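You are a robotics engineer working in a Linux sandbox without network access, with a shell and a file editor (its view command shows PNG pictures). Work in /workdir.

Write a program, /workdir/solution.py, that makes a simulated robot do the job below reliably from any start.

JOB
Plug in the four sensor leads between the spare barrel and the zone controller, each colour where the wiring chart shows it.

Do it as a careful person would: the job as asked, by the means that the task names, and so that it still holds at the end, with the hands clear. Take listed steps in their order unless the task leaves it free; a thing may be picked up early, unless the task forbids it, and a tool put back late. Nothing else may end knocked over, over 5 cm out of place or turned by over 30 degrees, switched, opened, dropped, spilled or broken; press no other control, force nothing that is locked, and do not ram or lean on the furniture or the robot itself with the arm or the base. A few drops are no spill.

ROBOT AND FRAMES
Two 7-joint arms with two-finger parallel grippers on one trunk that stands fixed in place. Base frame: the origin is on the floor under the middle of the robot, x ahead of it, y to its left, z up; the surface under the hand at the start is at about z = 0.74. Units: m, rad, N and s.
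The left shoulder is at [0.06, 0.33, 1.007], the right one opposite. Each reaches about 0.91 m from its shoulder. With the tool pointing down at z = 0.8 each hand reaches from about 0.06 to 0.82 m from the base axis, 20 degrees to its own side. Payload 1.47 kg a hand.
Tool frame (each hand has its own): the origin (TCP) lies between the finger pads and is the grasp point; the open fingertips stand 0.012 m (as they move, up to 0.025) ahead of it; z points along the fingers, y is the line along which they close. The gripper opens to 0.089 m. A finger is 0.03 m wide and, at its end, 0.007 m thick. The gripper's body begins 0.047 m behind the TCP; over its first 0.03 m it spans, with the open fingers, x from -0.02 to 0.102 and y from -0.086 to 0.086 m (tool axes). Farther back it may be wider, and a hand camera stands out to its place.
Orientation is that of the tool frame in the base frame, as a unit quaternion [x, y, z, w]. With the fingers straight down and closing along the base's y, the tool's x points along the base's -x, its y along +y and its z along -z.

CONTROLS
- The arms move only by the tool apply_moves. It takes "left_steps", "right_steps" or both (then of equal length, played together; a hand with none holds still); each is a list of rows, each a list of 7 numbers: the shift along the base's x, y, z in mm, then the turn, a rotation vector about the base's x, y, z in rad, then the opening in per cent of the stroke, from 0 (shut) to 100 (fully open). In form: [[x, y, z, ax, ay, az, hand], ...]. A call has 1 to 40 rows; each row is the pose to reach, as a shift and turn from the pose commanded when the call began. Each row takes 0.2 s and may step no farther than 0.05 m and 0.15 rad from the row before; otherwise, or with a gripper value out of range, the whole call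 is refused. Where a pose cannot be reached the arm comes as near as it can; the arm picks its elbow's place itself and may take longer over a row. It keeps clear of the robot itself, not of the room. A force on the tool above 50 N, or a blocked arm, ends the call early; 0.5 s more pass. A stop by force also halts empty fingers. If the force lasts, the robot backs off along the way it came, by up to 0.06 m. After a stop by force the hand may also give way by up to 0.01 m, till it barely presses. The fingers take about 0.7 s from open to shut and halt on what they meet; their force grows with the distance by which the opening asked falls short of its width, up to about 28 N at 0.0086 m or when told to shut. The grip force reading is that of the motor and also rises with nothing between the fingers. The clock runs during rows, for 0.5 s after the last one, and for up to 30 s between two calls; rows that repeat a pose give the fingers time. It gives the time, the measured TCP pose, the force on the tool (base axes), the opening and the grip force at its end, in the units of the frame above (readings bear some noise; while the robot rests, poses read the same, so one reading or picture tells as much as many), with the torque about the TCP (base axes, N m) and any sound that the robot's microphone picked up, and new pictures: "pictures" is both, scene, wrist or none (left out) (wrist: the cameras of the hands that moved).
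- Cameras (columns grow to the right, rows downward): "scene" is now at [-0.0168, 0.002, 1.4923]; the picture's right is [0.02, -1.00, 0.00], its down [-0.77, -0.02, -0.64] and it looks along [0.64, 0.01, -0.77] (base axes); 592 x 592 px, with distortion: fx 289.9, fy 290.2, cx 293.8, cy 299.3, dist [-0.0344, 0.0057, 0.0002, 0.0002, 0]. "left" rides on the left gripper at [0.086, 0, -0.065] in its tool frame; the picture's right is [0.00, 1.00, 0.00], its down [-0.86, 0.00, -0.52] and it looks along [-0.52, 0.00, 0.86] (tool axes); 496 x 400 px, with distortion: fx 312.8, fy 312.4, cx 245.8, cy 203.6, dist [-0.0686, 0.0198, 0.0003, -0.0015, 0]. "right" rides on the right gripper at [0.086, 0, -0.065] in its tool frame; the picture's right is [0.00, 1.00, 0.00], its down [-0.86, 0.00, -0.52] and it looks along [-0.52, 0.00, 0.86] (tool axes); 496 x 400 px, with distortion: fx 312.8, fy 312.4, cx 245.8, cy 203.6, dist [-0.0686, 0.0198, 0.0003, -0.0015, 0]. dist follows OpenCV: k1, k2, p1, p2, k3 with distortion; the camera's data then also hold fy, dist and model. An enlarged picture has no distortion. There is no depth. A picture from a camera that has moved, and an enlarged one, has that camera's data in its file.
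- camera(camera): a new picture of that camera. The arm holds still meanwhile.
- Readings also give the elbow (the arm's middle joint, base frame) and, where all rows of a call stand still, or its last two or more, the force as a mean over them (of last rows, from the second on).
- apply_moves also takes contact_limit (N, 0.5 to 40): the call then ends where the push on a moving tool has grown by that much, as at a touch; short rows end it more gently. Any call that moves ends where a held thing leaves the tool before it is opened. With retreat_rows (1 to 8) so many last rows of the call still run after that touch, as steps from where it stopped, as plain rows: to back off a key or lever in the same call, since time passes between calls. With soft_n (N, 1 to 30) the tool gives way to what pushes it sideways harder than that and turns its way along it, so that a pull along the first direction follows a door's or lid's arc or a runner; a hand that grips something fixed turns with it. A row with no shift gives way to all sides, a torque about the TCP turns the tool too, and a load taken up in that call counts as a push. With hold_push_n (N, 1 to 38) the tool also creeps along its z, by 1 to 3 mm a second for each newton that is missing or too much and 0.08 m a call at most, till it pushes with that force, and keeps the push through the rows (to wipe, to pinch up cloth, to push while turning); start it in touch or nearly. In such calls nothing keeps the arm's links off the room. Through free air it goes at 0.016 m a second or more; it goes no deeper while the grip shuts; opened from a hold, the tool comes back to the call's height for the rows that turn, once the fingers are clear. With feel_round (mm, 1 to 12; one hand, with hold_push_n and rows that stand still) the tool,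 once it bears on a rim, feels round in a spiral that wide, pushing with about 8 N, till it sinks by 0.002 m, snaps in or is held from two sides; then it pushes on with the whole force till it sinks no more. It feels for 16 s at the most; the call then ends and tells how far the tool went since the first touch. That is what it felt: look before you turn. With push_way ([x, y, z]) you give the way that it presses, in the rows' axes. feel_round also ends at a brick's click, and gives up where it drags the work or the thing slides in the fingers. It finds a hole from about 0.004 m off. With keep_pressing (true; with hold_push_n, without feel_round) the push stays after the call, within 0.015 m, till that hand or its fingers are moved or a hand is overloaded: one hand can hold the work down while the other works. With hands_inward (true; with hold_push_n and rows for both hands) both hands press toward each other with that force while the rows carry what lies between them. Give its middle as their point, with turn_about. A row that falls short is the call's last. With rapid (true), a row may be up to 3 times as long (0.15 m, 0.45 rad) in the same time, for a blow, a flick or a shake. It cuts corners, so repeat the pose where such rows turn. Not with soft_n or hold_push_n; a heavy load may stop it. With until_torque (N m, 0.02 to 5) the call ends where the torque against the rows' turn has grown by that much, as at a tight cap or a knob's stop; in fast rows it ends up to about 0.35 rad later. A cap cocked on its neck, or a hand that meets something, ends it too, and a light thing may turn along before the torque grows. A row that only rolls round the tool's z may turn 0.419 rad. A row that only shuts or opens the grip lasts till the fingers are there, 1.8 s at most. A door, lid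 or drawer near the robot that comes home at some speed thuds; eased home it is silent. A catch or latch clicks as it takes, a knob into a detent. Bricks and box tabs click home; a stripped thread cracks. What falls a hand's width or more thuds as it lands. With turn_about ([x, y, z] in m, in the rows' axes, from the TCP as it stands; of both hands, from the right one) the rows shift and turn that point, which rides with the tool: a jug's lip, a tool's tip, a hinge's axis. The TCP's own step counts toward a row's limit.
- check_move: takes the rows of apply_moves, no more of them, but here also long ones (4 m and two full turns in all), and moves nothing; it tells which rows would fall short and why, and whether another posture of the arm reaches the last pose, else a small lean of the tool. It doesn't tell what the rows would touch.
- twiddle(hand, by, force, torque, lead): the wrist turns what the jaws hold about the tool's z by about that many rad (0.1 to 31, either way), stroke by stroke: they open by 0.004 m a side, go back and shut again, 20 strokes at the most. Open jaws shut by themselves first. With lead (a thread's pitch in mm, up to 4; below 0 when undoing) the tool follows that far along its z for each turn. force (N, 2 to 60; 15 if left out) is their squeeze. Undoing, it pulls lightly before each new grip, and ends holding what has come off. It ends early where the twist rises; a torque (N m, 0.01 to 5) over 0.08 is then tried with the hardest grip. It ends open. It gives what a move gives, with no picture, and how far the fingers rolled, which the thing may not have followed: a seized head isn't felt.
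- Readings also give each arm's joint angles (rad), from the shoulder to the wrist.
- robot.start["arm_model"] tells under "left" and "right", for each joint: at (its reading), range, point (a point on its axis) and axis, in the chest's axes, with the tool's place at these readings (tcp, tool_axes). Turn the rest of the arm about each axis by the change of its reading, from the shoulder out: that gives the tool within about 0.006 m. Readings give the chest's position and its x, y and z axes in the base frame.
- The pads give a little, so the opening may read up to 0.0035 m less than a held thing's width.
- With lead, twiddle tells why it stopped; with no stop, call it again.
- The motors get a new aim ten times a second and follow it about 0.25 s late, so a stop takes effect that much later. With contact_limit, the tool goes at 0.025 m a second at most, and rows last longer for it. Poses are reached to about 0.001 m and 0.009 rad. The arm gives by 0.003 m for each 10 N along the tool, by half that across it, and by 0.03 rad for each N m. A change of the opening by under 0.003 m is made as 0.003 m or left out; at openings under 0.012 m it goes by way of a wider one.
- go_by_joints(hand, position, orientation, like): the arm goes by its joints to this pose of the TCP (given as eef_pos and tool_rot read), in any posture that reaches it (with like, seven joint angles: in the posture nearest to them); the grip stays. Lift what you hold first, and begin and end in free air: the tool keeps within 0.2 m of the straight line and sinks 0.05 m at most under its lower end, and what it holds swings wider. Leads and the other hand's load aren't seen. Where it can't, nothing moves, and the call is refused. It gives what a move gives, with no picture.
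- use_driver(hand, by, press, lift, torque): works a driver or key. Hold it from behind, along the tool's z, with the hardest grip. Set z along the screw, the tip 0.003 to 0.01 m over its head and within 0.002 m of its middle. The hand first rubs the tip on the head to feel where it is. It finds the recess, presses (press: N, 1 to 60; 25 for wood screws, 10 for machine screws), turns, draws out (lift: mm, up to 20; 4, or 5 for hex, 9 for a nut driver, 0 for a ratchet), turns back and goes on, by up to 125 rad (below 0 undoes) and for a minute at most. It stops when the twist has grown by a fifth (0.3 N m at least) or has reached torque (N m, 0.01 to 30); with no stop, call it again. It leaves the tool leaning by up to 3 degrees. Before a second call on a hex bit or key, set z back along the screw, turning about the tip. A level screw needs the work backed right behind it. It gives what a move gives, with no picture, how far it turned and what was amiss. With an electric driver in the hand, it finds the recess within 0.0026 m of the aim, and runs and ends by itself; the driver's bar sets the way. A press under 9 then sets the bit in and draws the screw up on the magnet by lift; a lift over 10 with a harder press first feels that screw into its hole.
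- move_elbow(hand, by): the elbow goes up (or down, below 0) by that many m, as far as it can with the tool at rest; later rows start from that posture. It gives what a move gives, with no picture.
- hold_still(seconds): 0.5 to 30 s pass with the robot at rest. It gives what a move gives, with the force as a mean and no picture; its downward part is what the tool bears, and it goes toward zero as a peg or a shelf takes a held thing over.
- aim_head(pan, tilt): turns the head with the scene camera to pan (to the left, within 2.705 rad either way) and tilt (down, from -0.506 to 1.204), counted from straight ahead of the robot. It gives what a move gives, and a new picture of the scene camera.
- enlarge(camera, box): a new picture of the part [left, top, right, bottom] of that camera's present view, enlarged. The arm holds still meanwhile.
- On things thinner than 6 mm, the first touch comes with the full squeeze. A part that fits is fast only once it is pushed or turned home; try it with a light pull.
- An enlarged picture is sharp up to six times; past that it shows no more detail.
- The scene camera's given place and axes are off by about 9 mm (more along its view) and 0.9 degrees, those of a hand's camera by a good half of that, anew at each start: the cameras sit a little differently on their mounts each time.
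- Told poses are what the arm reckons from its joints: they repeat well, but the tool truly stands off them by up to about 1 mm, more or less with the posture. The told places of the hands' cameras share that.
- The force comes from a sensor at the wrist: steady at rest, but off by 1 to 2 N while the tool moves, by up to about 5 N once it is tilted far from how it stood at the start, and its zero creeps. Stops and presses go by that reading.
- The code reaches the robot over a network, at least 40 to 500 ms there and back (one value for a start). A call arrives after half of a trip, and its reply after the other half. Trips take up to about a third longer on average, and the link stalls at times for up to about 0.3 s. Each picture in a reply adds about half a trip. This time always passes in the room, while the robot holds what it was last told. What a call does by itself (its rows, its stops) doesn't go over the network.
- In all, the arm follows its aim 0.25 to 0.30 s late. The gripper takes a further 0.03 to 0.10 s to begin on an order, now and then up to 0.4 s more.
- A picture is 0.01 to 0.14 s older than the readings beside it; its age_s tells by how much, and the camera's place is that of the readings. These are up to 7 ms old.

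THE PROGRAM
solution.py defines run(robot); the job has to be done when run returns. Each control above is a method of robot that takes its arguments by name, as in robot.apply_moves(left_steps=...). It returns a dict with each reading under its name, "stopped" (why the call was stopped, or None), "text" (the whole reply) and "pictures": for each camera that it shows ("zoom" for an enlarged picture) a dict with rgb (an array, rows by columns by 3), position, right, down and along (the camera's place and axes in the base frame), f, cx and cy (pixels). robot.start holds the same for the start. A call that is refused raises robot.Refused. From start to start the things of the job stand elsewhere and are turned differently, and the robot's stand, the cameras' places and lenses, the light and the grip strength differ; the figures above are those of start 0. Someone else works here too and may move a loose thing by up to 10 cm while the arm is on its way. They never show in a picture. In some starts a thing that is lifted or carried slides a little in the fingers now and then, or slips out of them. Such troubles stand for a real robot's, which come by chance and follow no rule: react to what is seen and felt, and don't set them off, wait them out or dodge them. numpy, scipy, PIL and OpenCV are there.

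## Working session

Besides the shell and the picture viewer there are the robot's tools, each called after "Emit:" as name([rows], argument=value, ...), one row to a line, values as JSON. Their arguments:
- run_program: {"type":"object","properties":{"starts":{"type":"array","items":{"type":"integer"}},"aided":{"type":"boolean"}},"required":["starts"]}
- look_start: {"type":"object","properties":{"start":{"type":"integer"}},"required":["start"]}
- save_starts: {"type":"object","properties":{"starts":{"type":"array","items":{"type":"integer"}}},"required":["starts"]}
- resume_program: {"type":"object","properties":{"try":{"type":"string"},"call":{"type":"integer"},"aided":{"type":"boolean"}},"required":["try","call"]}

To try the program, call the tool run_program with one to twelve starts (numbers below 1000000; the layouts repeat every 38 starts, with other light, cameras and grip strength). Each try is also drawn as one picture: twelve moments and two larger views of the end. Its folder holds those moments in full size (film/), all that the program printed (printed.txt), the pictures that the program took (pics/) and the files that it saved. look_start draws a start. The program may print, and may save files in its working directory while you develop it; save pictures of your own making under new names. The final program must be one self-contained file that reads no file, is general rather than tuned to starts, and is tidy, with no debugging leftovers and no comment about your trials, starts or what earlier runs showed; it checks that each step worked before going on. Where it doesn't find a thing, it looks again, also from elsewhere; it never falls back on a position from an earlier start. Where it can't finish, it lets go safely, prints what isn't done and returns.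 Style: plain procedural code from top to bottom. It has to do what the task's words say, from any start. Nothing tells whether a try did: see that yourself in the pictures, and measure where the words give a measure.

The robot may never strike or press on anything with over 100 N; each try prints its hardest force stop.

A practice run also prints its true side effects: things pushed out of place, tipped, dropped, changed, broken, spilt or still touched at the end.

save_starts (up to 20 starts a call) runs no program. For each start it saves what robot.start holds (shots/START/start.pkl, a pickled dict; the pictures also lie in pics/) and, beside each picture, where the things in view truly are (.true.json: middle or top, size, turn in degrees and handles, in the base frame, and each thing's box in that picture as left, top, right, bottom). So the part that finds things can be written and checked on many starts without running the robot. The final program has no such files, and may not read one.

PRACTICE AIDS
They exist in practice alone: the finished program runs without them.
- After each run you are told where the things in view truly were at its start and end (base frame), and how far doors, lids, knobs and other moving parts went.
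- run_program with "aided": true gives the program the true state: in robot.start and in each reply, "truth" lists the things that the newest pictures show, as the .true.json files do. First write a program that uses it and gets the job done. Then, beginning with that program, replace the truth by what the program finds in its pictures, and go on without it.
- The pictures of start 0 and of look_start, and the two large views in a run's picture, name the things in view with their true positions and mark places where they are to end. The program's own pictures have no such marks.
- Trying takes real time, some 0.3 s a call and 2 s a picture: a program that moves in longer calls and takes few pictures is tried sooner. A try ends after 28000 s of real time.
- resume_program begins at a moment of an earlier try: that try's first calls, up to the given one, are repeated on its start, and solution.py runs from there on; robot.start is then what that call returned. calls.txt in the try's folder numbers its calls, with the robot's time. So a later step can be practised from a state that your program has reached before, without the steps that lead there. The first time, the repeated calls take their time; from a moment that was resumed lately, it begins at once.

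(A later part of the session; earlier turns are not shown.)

View /workdir/runs/017_start14/seq.png

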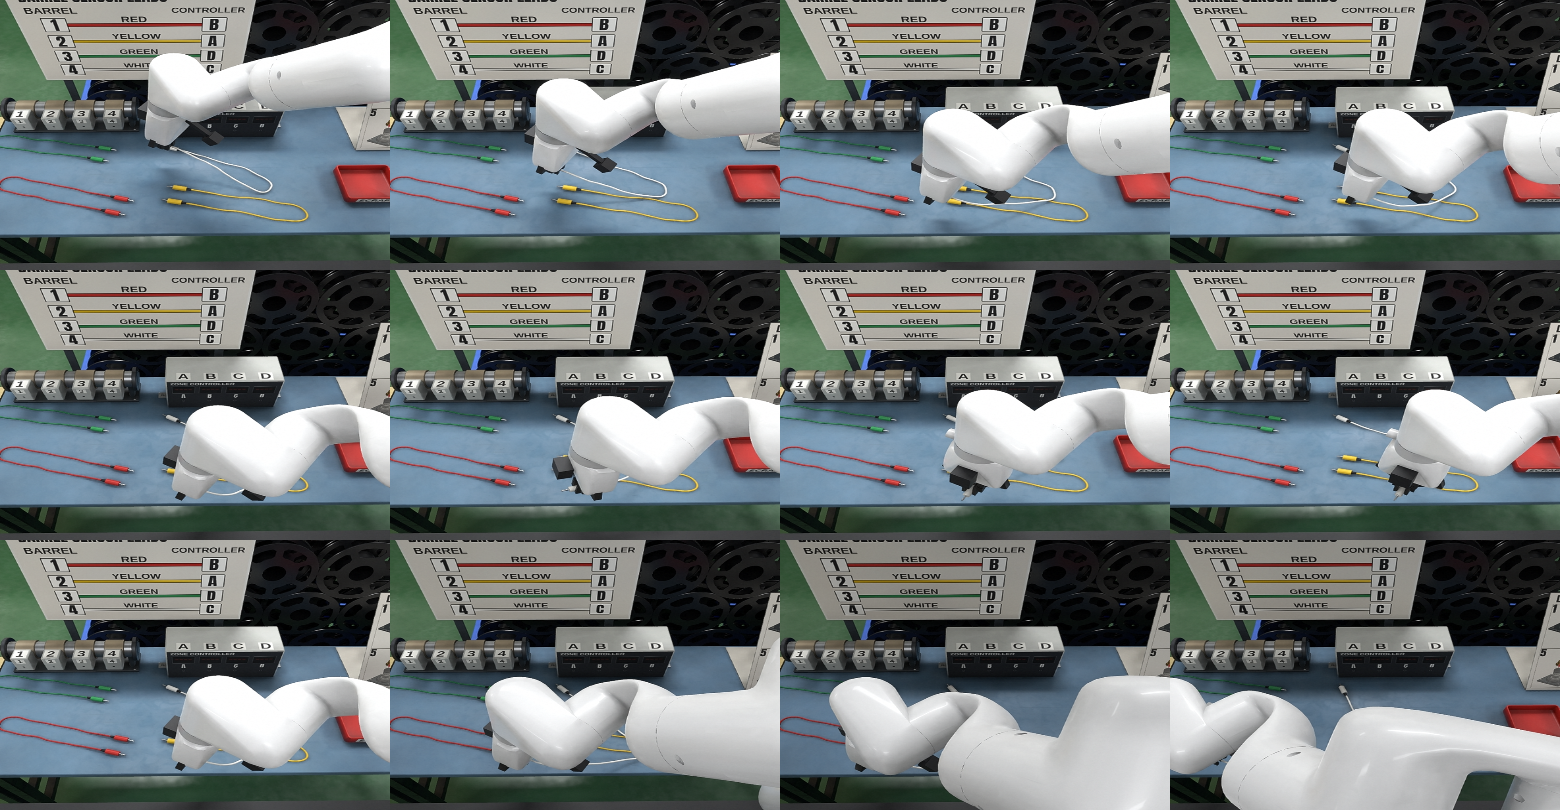

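```bash
cd /workdir; ls; wc -l src/*.py dev_*.py; cat build.sh
```

```text
build.sh
pics
runs
shots
solution.py
src
start0
tmp
   45 src/dev_a.py
   12 src/dev_b.py
   11 src/dev_c.py
   69 src/p1_geom.py
  124 src/p2_fix.py
   38 src/p3_cal.py
  131 src/p4_leads.py
  125 src/p5_move.py
  159 src/p6_act.py
  159 src/p7_plan.py
  873 total
cd /workdir/src; cat p?_*.py dev_a.py $1 > ../solution.pywc: 'dev_*.py': No such file or directory
```

```bash
cd /workdir; cat src/p1_geom.py src/p2_fix.py src/p3_cal.py
```

```text
"""Plugs the four sensor leads in between the spare barrel and the zone controller."""
import cv2
import numpy as np
from scipy import ndimage
from scipy.optimize import least_squares, linear_sum_assignment
from scipy.sparse.csgraph import dijkstra
from scipy.spatial.transform import Rotation

BENCH_Z = 0.740
PLUG_Z = BENCH_Z + 0.0065          # axis of a plug that lies on the bench


# ---------------------------------------------------------------- geometry and pictures

def unit(angle):
    """Level unit vector for a heading in degrees."""
    return np.array([np.cos(np.radians(angle)), np.sin(np.radians(angle)), 0.0])


def wrap(angle):
    return (angle + 180.0) % 360.0 - 180.0


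def place(points, poses):
    """Points of a thing (n, 3) at each of its poses (..., [x, y, heading]) in the base frame."""
    poses = np.asarray(poses, float)[..., None, :]
    cos, sin = np.cos(np.radians(poses[..., 2])), np.sin(np.radians(poses[..., 2]))
    x, y, z = np.asarray(points, float).T
    return np.stack([poses[..., 0] + cos * x - sin * y, poses[..., 1] + sin * x + cos * y, z + 0 * cos], -1)


def grid(centre, spans, steps):
    """All combinations of values within spans of centre."""
    axes = [c + s * np.arange(-round(w / s), round(w / s) + 1) for c, w, s in zip(centre, spans, steps)]
    return np.stack(np.meshgrid(*axes, indexing="ij"), -1).reshape(-1, len(axes))


def axes_of(view):
    return np.array([view["right"], view["down"], view["along"]], float)


def project(view, points):
    """Pixels (column, row) of points in a picture."""
    local = (np.asarray(points) - view["position"]) @ axes_of(view).T
    depth = np.maximum(local[..., 2], 1e-3)
    x, y = local[..., 0] / depth, local[..., 1] / depth
    if view.get("dist") is not None:
        k1, k2, p1, p2, k3 = view["dist"]
        r = x * x + y * y
        gain = 1 + r * (k1 + r * (k2 + r * k3))
        x, y = x * gain + 2 * p1 * x * y + p2 * (r + 2 * x * x), y * gain + p1 * (r + 2 * y * y) + 2 * p2 * x * y
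    return np.stack([view["cx"] + view["f"] * x, view["cy"] + view.get("fy", view["f"]) * y], -1)


def sample(image, pixels):
    """Values of a one-channel image at pixels (..., [column, row])."""
    return ndimage.map_coordinates(image, [pixels[..., 1], pixels[..., 0]], order=1, mode="nearest")


def blur(image, sigma):
    return cv2.GaussianBlur(image.astype(np.float32), (0, 0), sigma)


def correlation(values, pattern):
    values = values - values.mean(-1, keepdims=True)
    pattern = pattern - pattern.mean()
    return values @ pattern / (np.linalg.norm(values, axis=-1) * np.linalg.norm(pattern) + 1e-9)


# ---------------------------------------------------------------- barrel, controller and chart
# A fixture's frame: origin on the floor under the middle of its row of sockets, x into the sockets.

SOCKETS = {"barrel": "1234", "controller": "ABCD"}
PITCH = {"barrel": 0.066, "controller": 0.058}
SOCKET_Z = {"barrel": BENCH_Z + 0.062, "controller": BENCH_Z + 0.038}
HALF_WIDTH = {"barrel": 0.147, "controller": 0.123}
FOOT = {"barrel": 0.026, "controller": 0.0}      # where it begins on the bench, behind the sockets
fixtures = {}    # pose [x, y, heading] of each, once found
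station = {}     # x of the bench's front edge, and the wiring that the chart shows
COLOURS = ("red", "yellow", "green", "white")


def socket_points(fixture):
    return np.array([[0.0, (1.5 - k) * PITCH[fixture], SOCKET_Z[fixture]] for k in range(4)])


def fixture_pattern(fixture):
    """Points on the fixture's front and top, and about how bright each is."""
    points, shades = [], []
    for y in np.arange(-HALF_WIDTH[fixture] + 0.003, HALF_WIDTH[fixture], 0.006):
        side = min(abs(y - socket_points(fixture)[:, 1]))
        if fixture == "controller":
            spots = [(0, z, 0.0 if side < 0.024 and 0.074 < z < 0.102 else 0.15) for z in np.arange(0.004, 0.112, 0.008)]
            spots += [(x, 0.125, 1.0 if side < 0.017 and 0.01 < x < 0.038 else 0.8) for x in np.arange(0.004, 0.06, 0.008)]
            spots += [(-0.005, 0.0, 0.3), (-0.012, 0.0, 0.3)]
        else:
            spots = [(0, z, 0.65 if side < 0.02 else 0.2) for z in np.arange(0.05, 0.1, 0.008)]
            spots += [(x, 0.102, 0.65 if side < 0.006 else 0.95) for x in np.arange(0.004, 0.033, 0.008) if side < 0.02]
            spots += [(0.07, 0.105, 0.1 if abs(y) > 0.132 else 0.55), (0.055, 0.1, 0.1 if abs(y) > 0.132 else 0.55)]
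            spots += [(0.02, 0.0, 0.3), (0.012, 0.0, 0.3)]
        points += [[x, y, BENCH_Z + z] for x, z, _ in spots]
        shades += [shade for _, _, shade in spots]
    return np.array(points), np.array(shades)


def find_fixture(view, fixture):
    """Rough pose of a fixture in the head camera's picture, and how well it matches."""
    points, shades = fixture_pattern(fixture)
    grey = blur(view["rgb"].min(2), view["f"] * 0.003)
    pose = [0.58, 0.0, 0.0]
    for spans, steps in (((0.22, 0.45, 0), (0.006, 0.006, 1)), ((0.012, 0.012, 12), (0.002, 0.002, 2))):
        poses = grid(pose, spans, steps)
        scores = correlation(sample(grey, project(view, place(points, poses))), shades)
        pose = poses[scores.argmax()]
    return pose, scores.max()


def find_sockets(view, fixture, pose):
    """Exact pose of a fixture from its four holes in a hand camera's picture, and how well they match."""
    radii = np.repeat([0.0009, 0.0023, 0.004, 0.0058], 8)
    turn = np.arange(32) * np.pi / 4 + np.repeat(np.arange(4), 8) * np.pi / 8
    rings = np.stack([0 * radii, radii * np.cos(turn), radii * np.sin(turn)], -1)
    shades = np.repeat([0.3, 1.0, 0.0, 0.0] if fixture == "controller" else [0.0, 0.4, 1.0, 1.0], 8)
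    points = (socket_points(fixture)[:, None] + rings).reshape(-1, 3)
    grey, best = blur(view["rgb"].mean(2), 0.6), np.r_[pose, 0.0]
    for spans, steps in (((0.045, 0.04, 4, 0), (0.0015, 0.001, 1, 1)), ((0.004, 0.001, 1, 0.003), (0.0005, 0.0005, 0.25, 0.0005))):
        poses = grid(best, spans, steps)
        scores = np.concatenate([
            correlation(sample(grey, project(view, place(points, part[:, :3]) + part[:, None, 3:] * [0, 0, 1])).reshape(-1, 4, 32),
                        shades).mean(1) for part in np.array_split(poses, 8)])
        best = poses[scores.argmax()]
    return best[:3], scores.max()


def find_edge(view, pose):
    """Where the bench's top ends in front of the controller."""
    x, y = np.meshgrid(np.arange(pose[0] - 0.42, pose[0] - 0.2, 0.002), pose[1] + np.linspace(-0.15, 0.4, 56), indexing="ij")
    light = np.log(sample(blur(view["rgb"][..., 2], 0.7), project(view, np.stack([x, y, BENCH_Z + 0 * x], -1))) + 20)
    shade = np.percentile(light, 70, axis=1)
    like_top = shade > np.median(shade[-30:]) - 0.25
    return x[np.flatnonzero(np.r_[True, ~like_top[1:-30]]).max(), 0]


def glyph_shape(mask):
    x, y, width, height = cv2.boundingRect(mask)
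    return blur(cv2.resize(mask[y:y + height, x:x + width].astype(np.float32), (16, 24), interpolation=cv2.INTER_AREA), 1.0).ravel()


def read_glyphs(masks, names):
    """Which of the names each glyph shows; every name occurs once."""
    match = [[correlation(glyph_shape(mask), glyph_shape(cv2.putText(
        np.zeros((140, 140), np.uint8), name, (20, 110), cv2.FONT_HERSHEY_SIMPLEX, 4, 1, 18))) for name in names] for mask in masks]
    rows, columns = linear_sum_assignment(match, maximize=True)
    return columns, np.array(match)[rows, columns].min()


def read_chart(view, middle):
    """For each colour the socket (0 to 3) on the barrel and on the controller; None if the chart isn't legible."""
    z, y = np.meshgrid(np.arange(0.25, -0.25, -0.001), np.arange(0.35, -0.35, -0.001), indexing="ij")
    pixels = project(view, middle + np.stack([0 * y, y, z], -1)).astype(np.float32)
    sheet = cv2.remap(view["rgb"], pixels, None, cv2.INTER_LINEAR).astype(np.float32)
    light = blur(sheet.max(2), 0.8)
    paper = cv2.morphologyEx(light, cv2.MORPH_CLOSE, np.ones((25, 25)))
    ink = cv2.morphologyEx(np.uint8((light < 0.5 * paper) & (paper > 0.55 * np.percentile(light, 90))), cv2.MORPH_OPEN, np.ones((3, 3)))
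    count, labels, boxes, centres = cv2.connectedComponentsWithStats(ink)
    glyphs = []
    for k in range(1, count):
        left, top, width, height = boxes[k, :4]
        around = np.s_[max(top - 5, 0):top + height + 5, max(left - 9, 0):left + width + 9]
        beside = labels[around] != k
        if (22 < height < 48 and 5 < width < height and ink[around][beside].mean() < 0.03
                and np.percentile(light[around][beside], 30) > 0.6 * paper[around].max()):
            glyphs.append(k)
    columns = [sorted((j for j in glyphs if abs(centres[j, 0] - centres[k, 0]) < 20), key=lambda j: centres[j, 1]) for k in glyphs]
    columns = sorted({tuple(column) for column in columns if len(column) == 4}, key=lambda column: centres[column[0], 0])
    if len(columns) != 2:
        return None
    (digits, digit_match), (letters, letter_match) = [
        read_glyphs([np.uint8(labels == k) for k in column], names) for column, names in zip(columns, SOCKETS.values())]
    bars = []
    for start, end in zip(centres[list(columns[0])], centres[list(columns[1])]):
        line = np.linspace(start, end, 41)[8:-8]
        strips = np.log(np.array([[np.median(sample(sheet[..., c], line + [0, dz])) for c in range(3)] for dz in range(-6, 7)]) + 6)
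        strips = strips - np.log(np.median(sheet[light > 0.9 * np.percentile(light, 90)], 0) + 6)
        tints = -np.diff(strips)
        bars.append(tints[np.linalg.norm(tints, axis=1).argmax()])
    wanted = np.array([[1.4, 0.0], [0.2, 1.2], [-1.1, 0.5], [0.0, 0.0]])
    rows = linear_sum_assignment(np.linalg.norm(wanted[:, None] - np.array(bars), axis=2))[1]
    if min(digit_match, letter_match) < 0.3:
        return None
    return {colour: {"barrel": int(digits[row]), "controller": int(letters[row])} for colour, row in zip(COLOURS, rows)}


# ---------------------------------------------------------------- hand cameras

# Edges of a wide open finger: from, to (mm, tool frame) and the way off the finger.
FINGER_EDGES = [((14.9, 52.0, -3.0), (14.9, 51.9, 10.0), (0, 1, 0)), ((14.9, 47.4, 11.9), (14.9, 50.4, 11.9), (0, 0, 1)),
                ((11.0, 44.1, 10.9), (-11.0, 44.2, 10.9), (0, -1, 0)), ((-15.5, 44.9, 7.0), (-15.5, 44.9, -16.0), (0, -1, 0))]


def corrected(view, error):
    """The picture with its camera shifted and turned by a mounting error, given in the camera's axes."""
    axes = axes_of(view)
    right, down, along = Rotation.from_rotvec(error[3:]).as_matrix() @ axes
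    return dict(view, position=view["position"] + error[:3] @ axes, right=right, down=down, along=along)


def fit_mount(view):
    """A hand camera's mounting error from a picture of its open fingers (camera's place in the tool frame).
    Also gives how clearly the fingers stand out."""
    rows = [np.array([a + share * (b - a), b - a, off]) * [1, side, 1] / 1000
            for a, b, off in np.array(FINGER_EDGES) for side in (1, -1) for share in np.linspace(0, 1, 8)]
    points, along, off = np.moveaxis(np.array(rows), 1, 0)
    pixels = project(view, points)
    across = (project(view, points + 0.1 * along) - pixels)[:, ::-1] * [1, -1]
    across *= np.sign(np.sum(across * (project(view, points + off) - pixels), 1))[:, None]
    across /= np.linalg.norm(across, axis=1, keepdims=True)
    grey, shift, roll = blur(view["rgb"].max(2), 0.8), np.zeros(3), 0.0
    for span, step, rolls, gap in ((0.018, 0.001, [0], 3), (0.003, 0.0005, range(-4, 5), 2), (0.0008, 0.0002, (-0.5, 0, 0.5), 1.2)):
        shifts, best = grid(shift, (span,) * 3, (step,) * 3), (-np.inf,)
        for angle in roll + 0.004 * np.array(rolls):
            pixels = project(corrected(view, np.array([0, 0, 0, 0, 0, angle])), points - shifts[:, None])
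            inside = sample(grey, pixels - gap * across)
            rise = sample(grey, pixels + gap * across) - inside
            contrast = (rise / (abs(rise) + 60)).mean(1)
            if contrast.max() > best[0]:
                best = contrast.max(), shifts[contrast.argmax()], angle
        clearness, shift, roll = best
    return np.r_[axes_of(view) @ shift, 0, 0, roll], clearness
```

```bash
cd /workdir; cat src/p4_leads.py src/p5_move.py
```

```text
# ---------------------------------------------------------------- leads on the bench
# A plug's frame: origin in the middle of its coloured body, x toward the pin.

HUES = {"red": (8, 30, 0.25, 0.8), "yellow": (76, 24, 0.45, 1.0), "green": (140, 35, 0.2, 0.6)}
CELL = 0.001


def patch(xs, ys):
    """Points at plug height, given in millimetres."""
    return np.array([[x / 1000, y / 1000, PLUG_Z] for x in xs for y in ys])


def is_blue(rgb):
    red, green, blue = np.moveaxis(rgb.astype(np.float32) + 4, -1, 0)
    return (blue > 1.16 * red) & (blue > 0.97 * green) & (blue > 45)


def colour_layers(tint, contrast):
    """How much each cell looks like each lead, from its log colour against the whole bench and against the bench around it."""
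    a, b = tint[..., 0] - tint[..., 1], tint[..., 1] - tint[..., 2]
    strength, hue = np.hypot(a, b), np.degrees(np.arctan2(b, a))
    layers = {name: np.clip((strength - low) / (high - low), 0, 1) * (abs(wrap(hue - middle)) < width)
              for name, (middle, width, low, high) in HUES.items()}
    pale = np.minimum((contrast[..., 0] - 0.15) / 0.3, (contrast[..., 0] - contrast[..., 2] - 0.08) / 0.12)
    layers["white"] = np.clip(pale, 0, 1) * np.clip((0.7 - strength) / 0.15, 0, 1) * (b > -0.05)
    return {name: layer.astype(np.float32) for name, layer in layers.items()}


def disc(diameter):
    return cv2.getStructuringElement(cv2.MORPH_ELLIPSE, (diameter, diameter))


def in_frame(points, pose):
    """Level coordinates of points as seen from a pose: ahead, and to the left."""
    offset = np.asarray(points)[..., :2] - pose[:2]
    return offset @ unit(pose[2])[:2], offset @ unit(pose[2] + 90)[:2]


def bench_map(views, low, high):
    """The bench between two corners as seen from straight above, with one layer for each lead."""
    x, y = np.meshgrid(np.arange(low[0], high[0], CELL), np.arange(low[1], high[1], CELL), indexing="ij")
    points = np.stack([x, y, np.full_like(x, PLUG_Z)], -1)
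    tint, margin, blue = np.zeros(points.shape, np.float32), np.zeros(x.shape), np.zeros(x.shape, bool)
    for view in views:
        pixels = project(view, points).astype(np.float32)
        inside = np.minimum(pixels, np.array(view["rgb"].shape[1::-1]) - 1 - pixels).min(-1)
        rgb = cv2.remap(blur(view["rgb"], 0.6), pixels, None, cv2.INTER_LINEAR)
        bare = is_blue(rgb) & (inside > 0)
        if bare.sum() > 500:
            best = inside > margin
            tint[best] = np.log((rgb[best] + 6) / (np.median(rgb[bare], 0) + 6))
            margin[best], blue[best] = inside[best], bare[best]
    unseen = margin <= 0
    hidden = unseen | (x < station["edge"] - 0.008)
    for fixture, pose in fixtures.items():
        ahead, left = in_frame(points, pose)
        hidden |= (ahead > FOOT[fixture] - 0.006) & (abs(left) < HALF_WIDTH[fixture] + 0.018)
    tint[hidden] = 0
    around = cv2.medianBlur(np.clip(128 + 60 * tint, 0, 255).astype(np.uint8), 49)
    contrast = np.where(hidden[..., None], 0, tint - (around.astype(np.float32) - 128) / 60)
    layers = colour_layers(tint, contrast)
    foreign = ~blue & ~hidden & (x > station["edge"] + 0.006)
    other = cv2.dilate(cv2.morphologyEx(np.uint8(foreign | unseen), cv2.MORPH_OPEN, disc(41)) & foreign, disc(5)) > 0
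    layers["white"][cv2.dilate(np.uint8(other), disc(31)) > 0] = 0
    for layer in layers.values():
        bulky = cv2.dilate(cv2.morphologyEx(np.uint8((layer > 0.3) | unseen), cv2.MORPH_OPEN, disc(37)), disc(15)) > 0
        layer[bulky] = 0
    taken = (np.max(list(layers.values()), 0) > 0.4) | other | (foreign & (abs(contrast).max(-1) > 0.35))
    return {"low": np.array(low[:2]), "points": points, "taken": np.float32(taken), "tint": tint,
            "dark": np.clip((-contrast.max(-1) - 0.2) / 0.5, 0, 1), **layers}


def cells(bench, points):
    """Where points lie in a map, as (column, row)."""
    return ((np.asarray(points)[..., :2] - bench["low"]) / CELL)[..., ::-1]


def layer_at(bench, layer, points, poses):
    """Mean of a map's layer over a patch of points, for each of the patch's poses."""
    return sample(layer, cells(bench, place(points, poses))).mean(-1)


def find_plugs(bench, colour):
    """Plugs of one colour in a map, the clearest first: each as [x, y, heading]."""
    body, dark, thick = blur(bench[colour], 1.5), blur(bench["dark"], 1.0), blur(bench[colour], 3.5)
    parts = ((body, patch(range(-12, 13, 3), (-4.5, 0, 4.5)), 1.0),
             (body, patch(range(-12, 13, 4), (-10, 10)), -0.5),
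             (body, patch((-18, 18), (-5, -3, 3, 5)), -0.4),
             (dark, patch((-22, -20, -18), (0,)), 0.5))
    found = []
    while thick.max() > 0.72 and len(found) < 12:
        row, column = np.unravel_index(thick.argmax(), thick.shape)
        cv2.circle(thick, (int(column), int(row)), 9, 0, -1)
        pose = [*bench["points"][row, column, :2], 0.0]
        for spans, steps in (((0.009, 0.009, 180), (0.003, 0.003, 12)), ((0.003, 0.003, 12), (0.001, 0.001, 3)),
                             ((0.001, 0.001, 3), (0.0005, 0.0005, 1))):
            poses = grid(pose, spans, steps)
            scores = sum(weight * layer_at(bench, layer, points, poses) for layer, points, weight in parts)
            pose = poses[scores.argmax()]
        found.append((scores.max(), pose))
    plugs = []
    for score, pose in sorted(found, key=lambda item: -item[0]):
        if score > 0.8 and all(np.linalg.norm(pose[:2] - other[:2]) > 0.012 for other in plugs):
            plugs.append(pose)
    return np.array(plugs).reshape(-1, 3)


def find_cable(bench, colour):
    """Poses along the middle of a lead's cable, every few millimetres; each heads one way or the other along it."""
    soft = blur(bench[colour], 2.0)
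    slope_x, slope_y = np.gradient(soft)
    across = 0.5 * np.arctan2(blur(2 * slope_x * slope_y, 5.0), blur(slope_x ** 2 - slope_y ** 2, 5.0))
    seen = soft > 0.25
    poses = np.c_[bench["points"][seen][:, :2], np.degrees(across[seen]) + 90]
    middle, left, right, far = [layer_at(bench, soft, patch(xs, ys), poses) for xs, ys in (
        ((0,), (0,)), ((0,), (1,)), ((0,), (-1,)), ((-3, 3), (-6, 6)))]
    line = layer_at(bench, soft, patch(range(-9, 10, 3), (0,)), poses)
    poses = poses[(middle >= left) & (middle >= right) & (far < 0.4 * middle) & (line > 0.2)]
    return poses[np.unique(np.floor(poses[:, :2] / 0.004), axis=0, return_index=True)[1]]


def trace(cable, start):
    """How far each pose of a cable is from a start along the cable, and the poses turned to head back there."""
    points = np.r_[[start[:2]], cable[:, :2]]
    gaps = np.linalg.norm(points[:, None] - points, axis=2)
    lengths, before = dijkstra(gaps + 8 * np.maximum(gaps - 0.016, 0) + 1e-6, indices=0, return_predecessors=True)
    back = points[before[1:]] - points[1:]
    wrong = abs(wrap(np.degrees(np.arctan2(back[:, 1], back[:, 0])) - cable[:, 2])) > 90
    return lengths[1:], cable + np.outer(wrong, [0, 0, 180])


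# ---------------------------------------------------------------- moving and looking

HANDS = {"barrel": "left", "controller": "right"}
SIDE = {"left": 1.0, "right": -1.0}
arms = {}        # for each hand: the commanded position, yaw, lean, rotation and grip, and its camera's error
head = {}        # the head camera's error, and a wide picture from where it now looks
latest = {}      # the last readings


def tool_rotation(yaw, lean):
    """Fingers down, camera behind as seen along yaw; lean tips the fingers forward (degrees)."""
    return Rotation.from_euler("ZY", [yaw, 180.0 - lean], degrees=True)


def take_readings(hand):
    """Goes on from where the hand is measured to be, as the robot does after a stop."""
    arm = arms[hand]
    arm["position"] = np.array(latest[hand + "_eef_pos"], float)
    arm["rotation"] = Rotation.from_quat(latest[hand + "_tool_rot"])
    yaw, pitch, _ = (arm["rotation"] * tool_rotation(0, 0).inv()).as_euler("ZYX", degrees=True)
    arm["yaw"], arm["lean"] = arm["yaw"] + wrap(yaw - arm["yaw"]), -pitch


def rows_along(hand, poses, grip):
    arm = arms[hand]
    return [[*(1000 * (pose[:3] - arm["position"])).tolist(),
             *(tool_rotation(*pose[3:]) * arm["rotation"].inv()).as_rotvec().tolist(), float(grip)] for pose in poses]


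def move(robot, hand, position=None, yaw=None, lean=None, grip=None, step=0.035, settle=0, **options):
    """Moves a hand in a straight line; what isn't given stays. Tells whether the move ran to its end."""
    arm = arms[hand]
    start = np.r_[arm["position"], arm["yaw"], arm["lean"]]
    goal = np.r_[start[:3] if position is None else position, start[3] if yaw is None else yaw, start[4] if lean is None else lean]
    arm["grip"] = arm["grip"] if grip is None else grip
    count = int(max(np.linalg.norm(goal[:3] - start[:3]) / step, np.linalg.norm(goal[3:] - start[3:]) / 7.0)) + 1
    path = np.r_[np.linspace(start, goal, count + 1)[1:], np.tile(goal, (settle, 1))]
    for poses in np.array_split(path, max(len(path) // 40, int(abs(goal[3] - start[3]) // 160)) + 1):
        latest.update(robot.apply_moves(**{hand + "_steps": rows_along(hand, poses, arm["grip"])}, **options))
        arm.update(position=poses[-1, :3], yaw=poses[-1, 3], lean=poses[-1, 4], rotation=tool_rotation(*poses[-1, 3:]))
        if latest["stopped"] or "out of reach" in latest["text"]:
            take_readings(hand)
            return False
    return True


def hand_view(robot, hand):
    return corrected(robot.camera(camera=hand)["pictures"][hand], arms[hand]["error"])


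def park(robot, hand):
    """Takes a hand up and aside, out of the head camera's way."""
    arm = arms[hand]
    spot = np.array([0.30, 0.46 * SIDE[hand], BENCH_Z + 0.31])
    if np.linalg.norm(arm["position"] - spot) < 0.005:
        return
    if arm["position"][2] < BENCH_Z + 0.15:
        move(robot, hand, [arm["position"][0] - 0.03, arm["position"][1], BENCH_Z + 0.15])
    arrived = move(robot, hand, spot, yaw=0.0, lean=0.0)
    joints = np.array(latest[hand + "_joint angles"])
    usual = arm.setdefault("parked", joints)
    if not arrived or abs(joints - usual).max() > 0.25:
        if arm["position"][2] < spot[2] - 0.03:
            move(robot, hand, [*(0.7 * arm["position"][:2] + 0.3 * spot[:2]), spot[2]])
        latest.update(robot.go_by_joints(hand=hand, position=spot.tolist(), orientation=tool_rotation(0, 0).as_quat().tolist(),
                                         like=usual.tolist()))
        arm["yaw"] = 0.0
        take_readings(hand)


def calibrate(robot, hand, position):
    """Finds how the hand's camera truly sits, from its open fingers against the bench."""
    move(robot, hand, position, yaw=0.0, lean=0.0, grip=100, settle=4)
    view = robot.camera(camera=hand)["pictures"][hand]
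    to_tool = Rotation.from_quat(latest[hand + "_tool_rot"]).inv()
    right, down, along = to_tool.apply(axes_of(view))
    arms[hand]["error"], clearness = fit_mount(
        dict(view, position=to_tool.apply(view["position"] - latest[hand + "_eef_pos"]), right=right, down=down, along=along))
    return clearness


def head_zoom(robot, wide, points):
    """An enlarged picture of the head camera that takes in these points."""
    pixels = np.clip(project(wide, points), 0, np.array(wide["rgb"].shape[1::-1]) - 1)
    box = [int(v) for v in (*pixels.min(0), *pixels.max(0))]
    return corrected(robot.enlarge(camera="scene", box=box)["pictures"]["zoom"], head["error"])


def find_station(robot):
    """Finds the barrel and the controller, sets the cameras right and reads the chart. Tells whether all that worked."""
    for pan, tilt in ((0.0, 0.95), (0.2, 0.85), (-0.2, 0.85)):
        for hand in SIDE:
            park(robot, hand)
        wide = robot.aim_head(pan=pan, tilt=tilt)["pictures"]["scene"]
        rough = {fixture: find_fixture(wide, fixture) for fixture in SOCKETS}
        if min(match for _, match in rough.values()) < 0.6:
            continue
        fixtures.clear()
        for fixture, (pose, _) in rough.items():
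            hand = HANDS[fixture]
            for ahead, left in ((-0.24, 0.0), (-0.20, -0.08 * SIDE[hand]), (-0.27, -0.04 * SIDE[hand])):
                if calibrate(robot, hand, place([[ahead, left, BENCH_Z + 0.09]], pose)[0]) > 0.35:
                    break
            for ahead, height in ((-0.107, 0.158), (-0.125, 0.15), (-0.09, 0.17)):
                move(robot, hand, place([[ahead, 0, BENCH_Z + height]], pose)[0], lean=20.0, settle=4)
                exact, match = find_sockets(hand_view(robot, hand), fixture, pose)
                if match > 0.55:
                    fixtures[fixture] = exact
                    break
            park(robot, hand)
        if len(fixtures) < 2:
            continue
        told, true = [np.array([[*poses[fixture][:2], BENCH_Z + 0.09] for fixture in SOCKETS])
                      for poses in ({name: pose for name, (pose, _) in rough.items()}, fixtures)]
        head["error"] = least_squares(lambda e: np.r_[(project(corrected(wide, e), true) - project(wide, told)).ravel(),
                                                      e / ([0.005] * 3 + [0.01] * 3)], np.zeros(6), x_scale=0.01).x
        head["wide"] = corrected(wide, head["error"])
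        station["edge"] = find_edge(head["wide"], fixtures["controller"])
        chart = np.r_[true.mean(0)[:2], BENCH_Z + 0.24] + 0.19 * unit(fixtures["controller"][2])
        station["wiring"] = read_chart(head_zoom(robot, head["wide"], chart + [[0, y, z] for y in (-0.28, 0.28) for z in (-0.2, 0.2)]), chart)
        if station["wiring"]:
            return True
    return False
```

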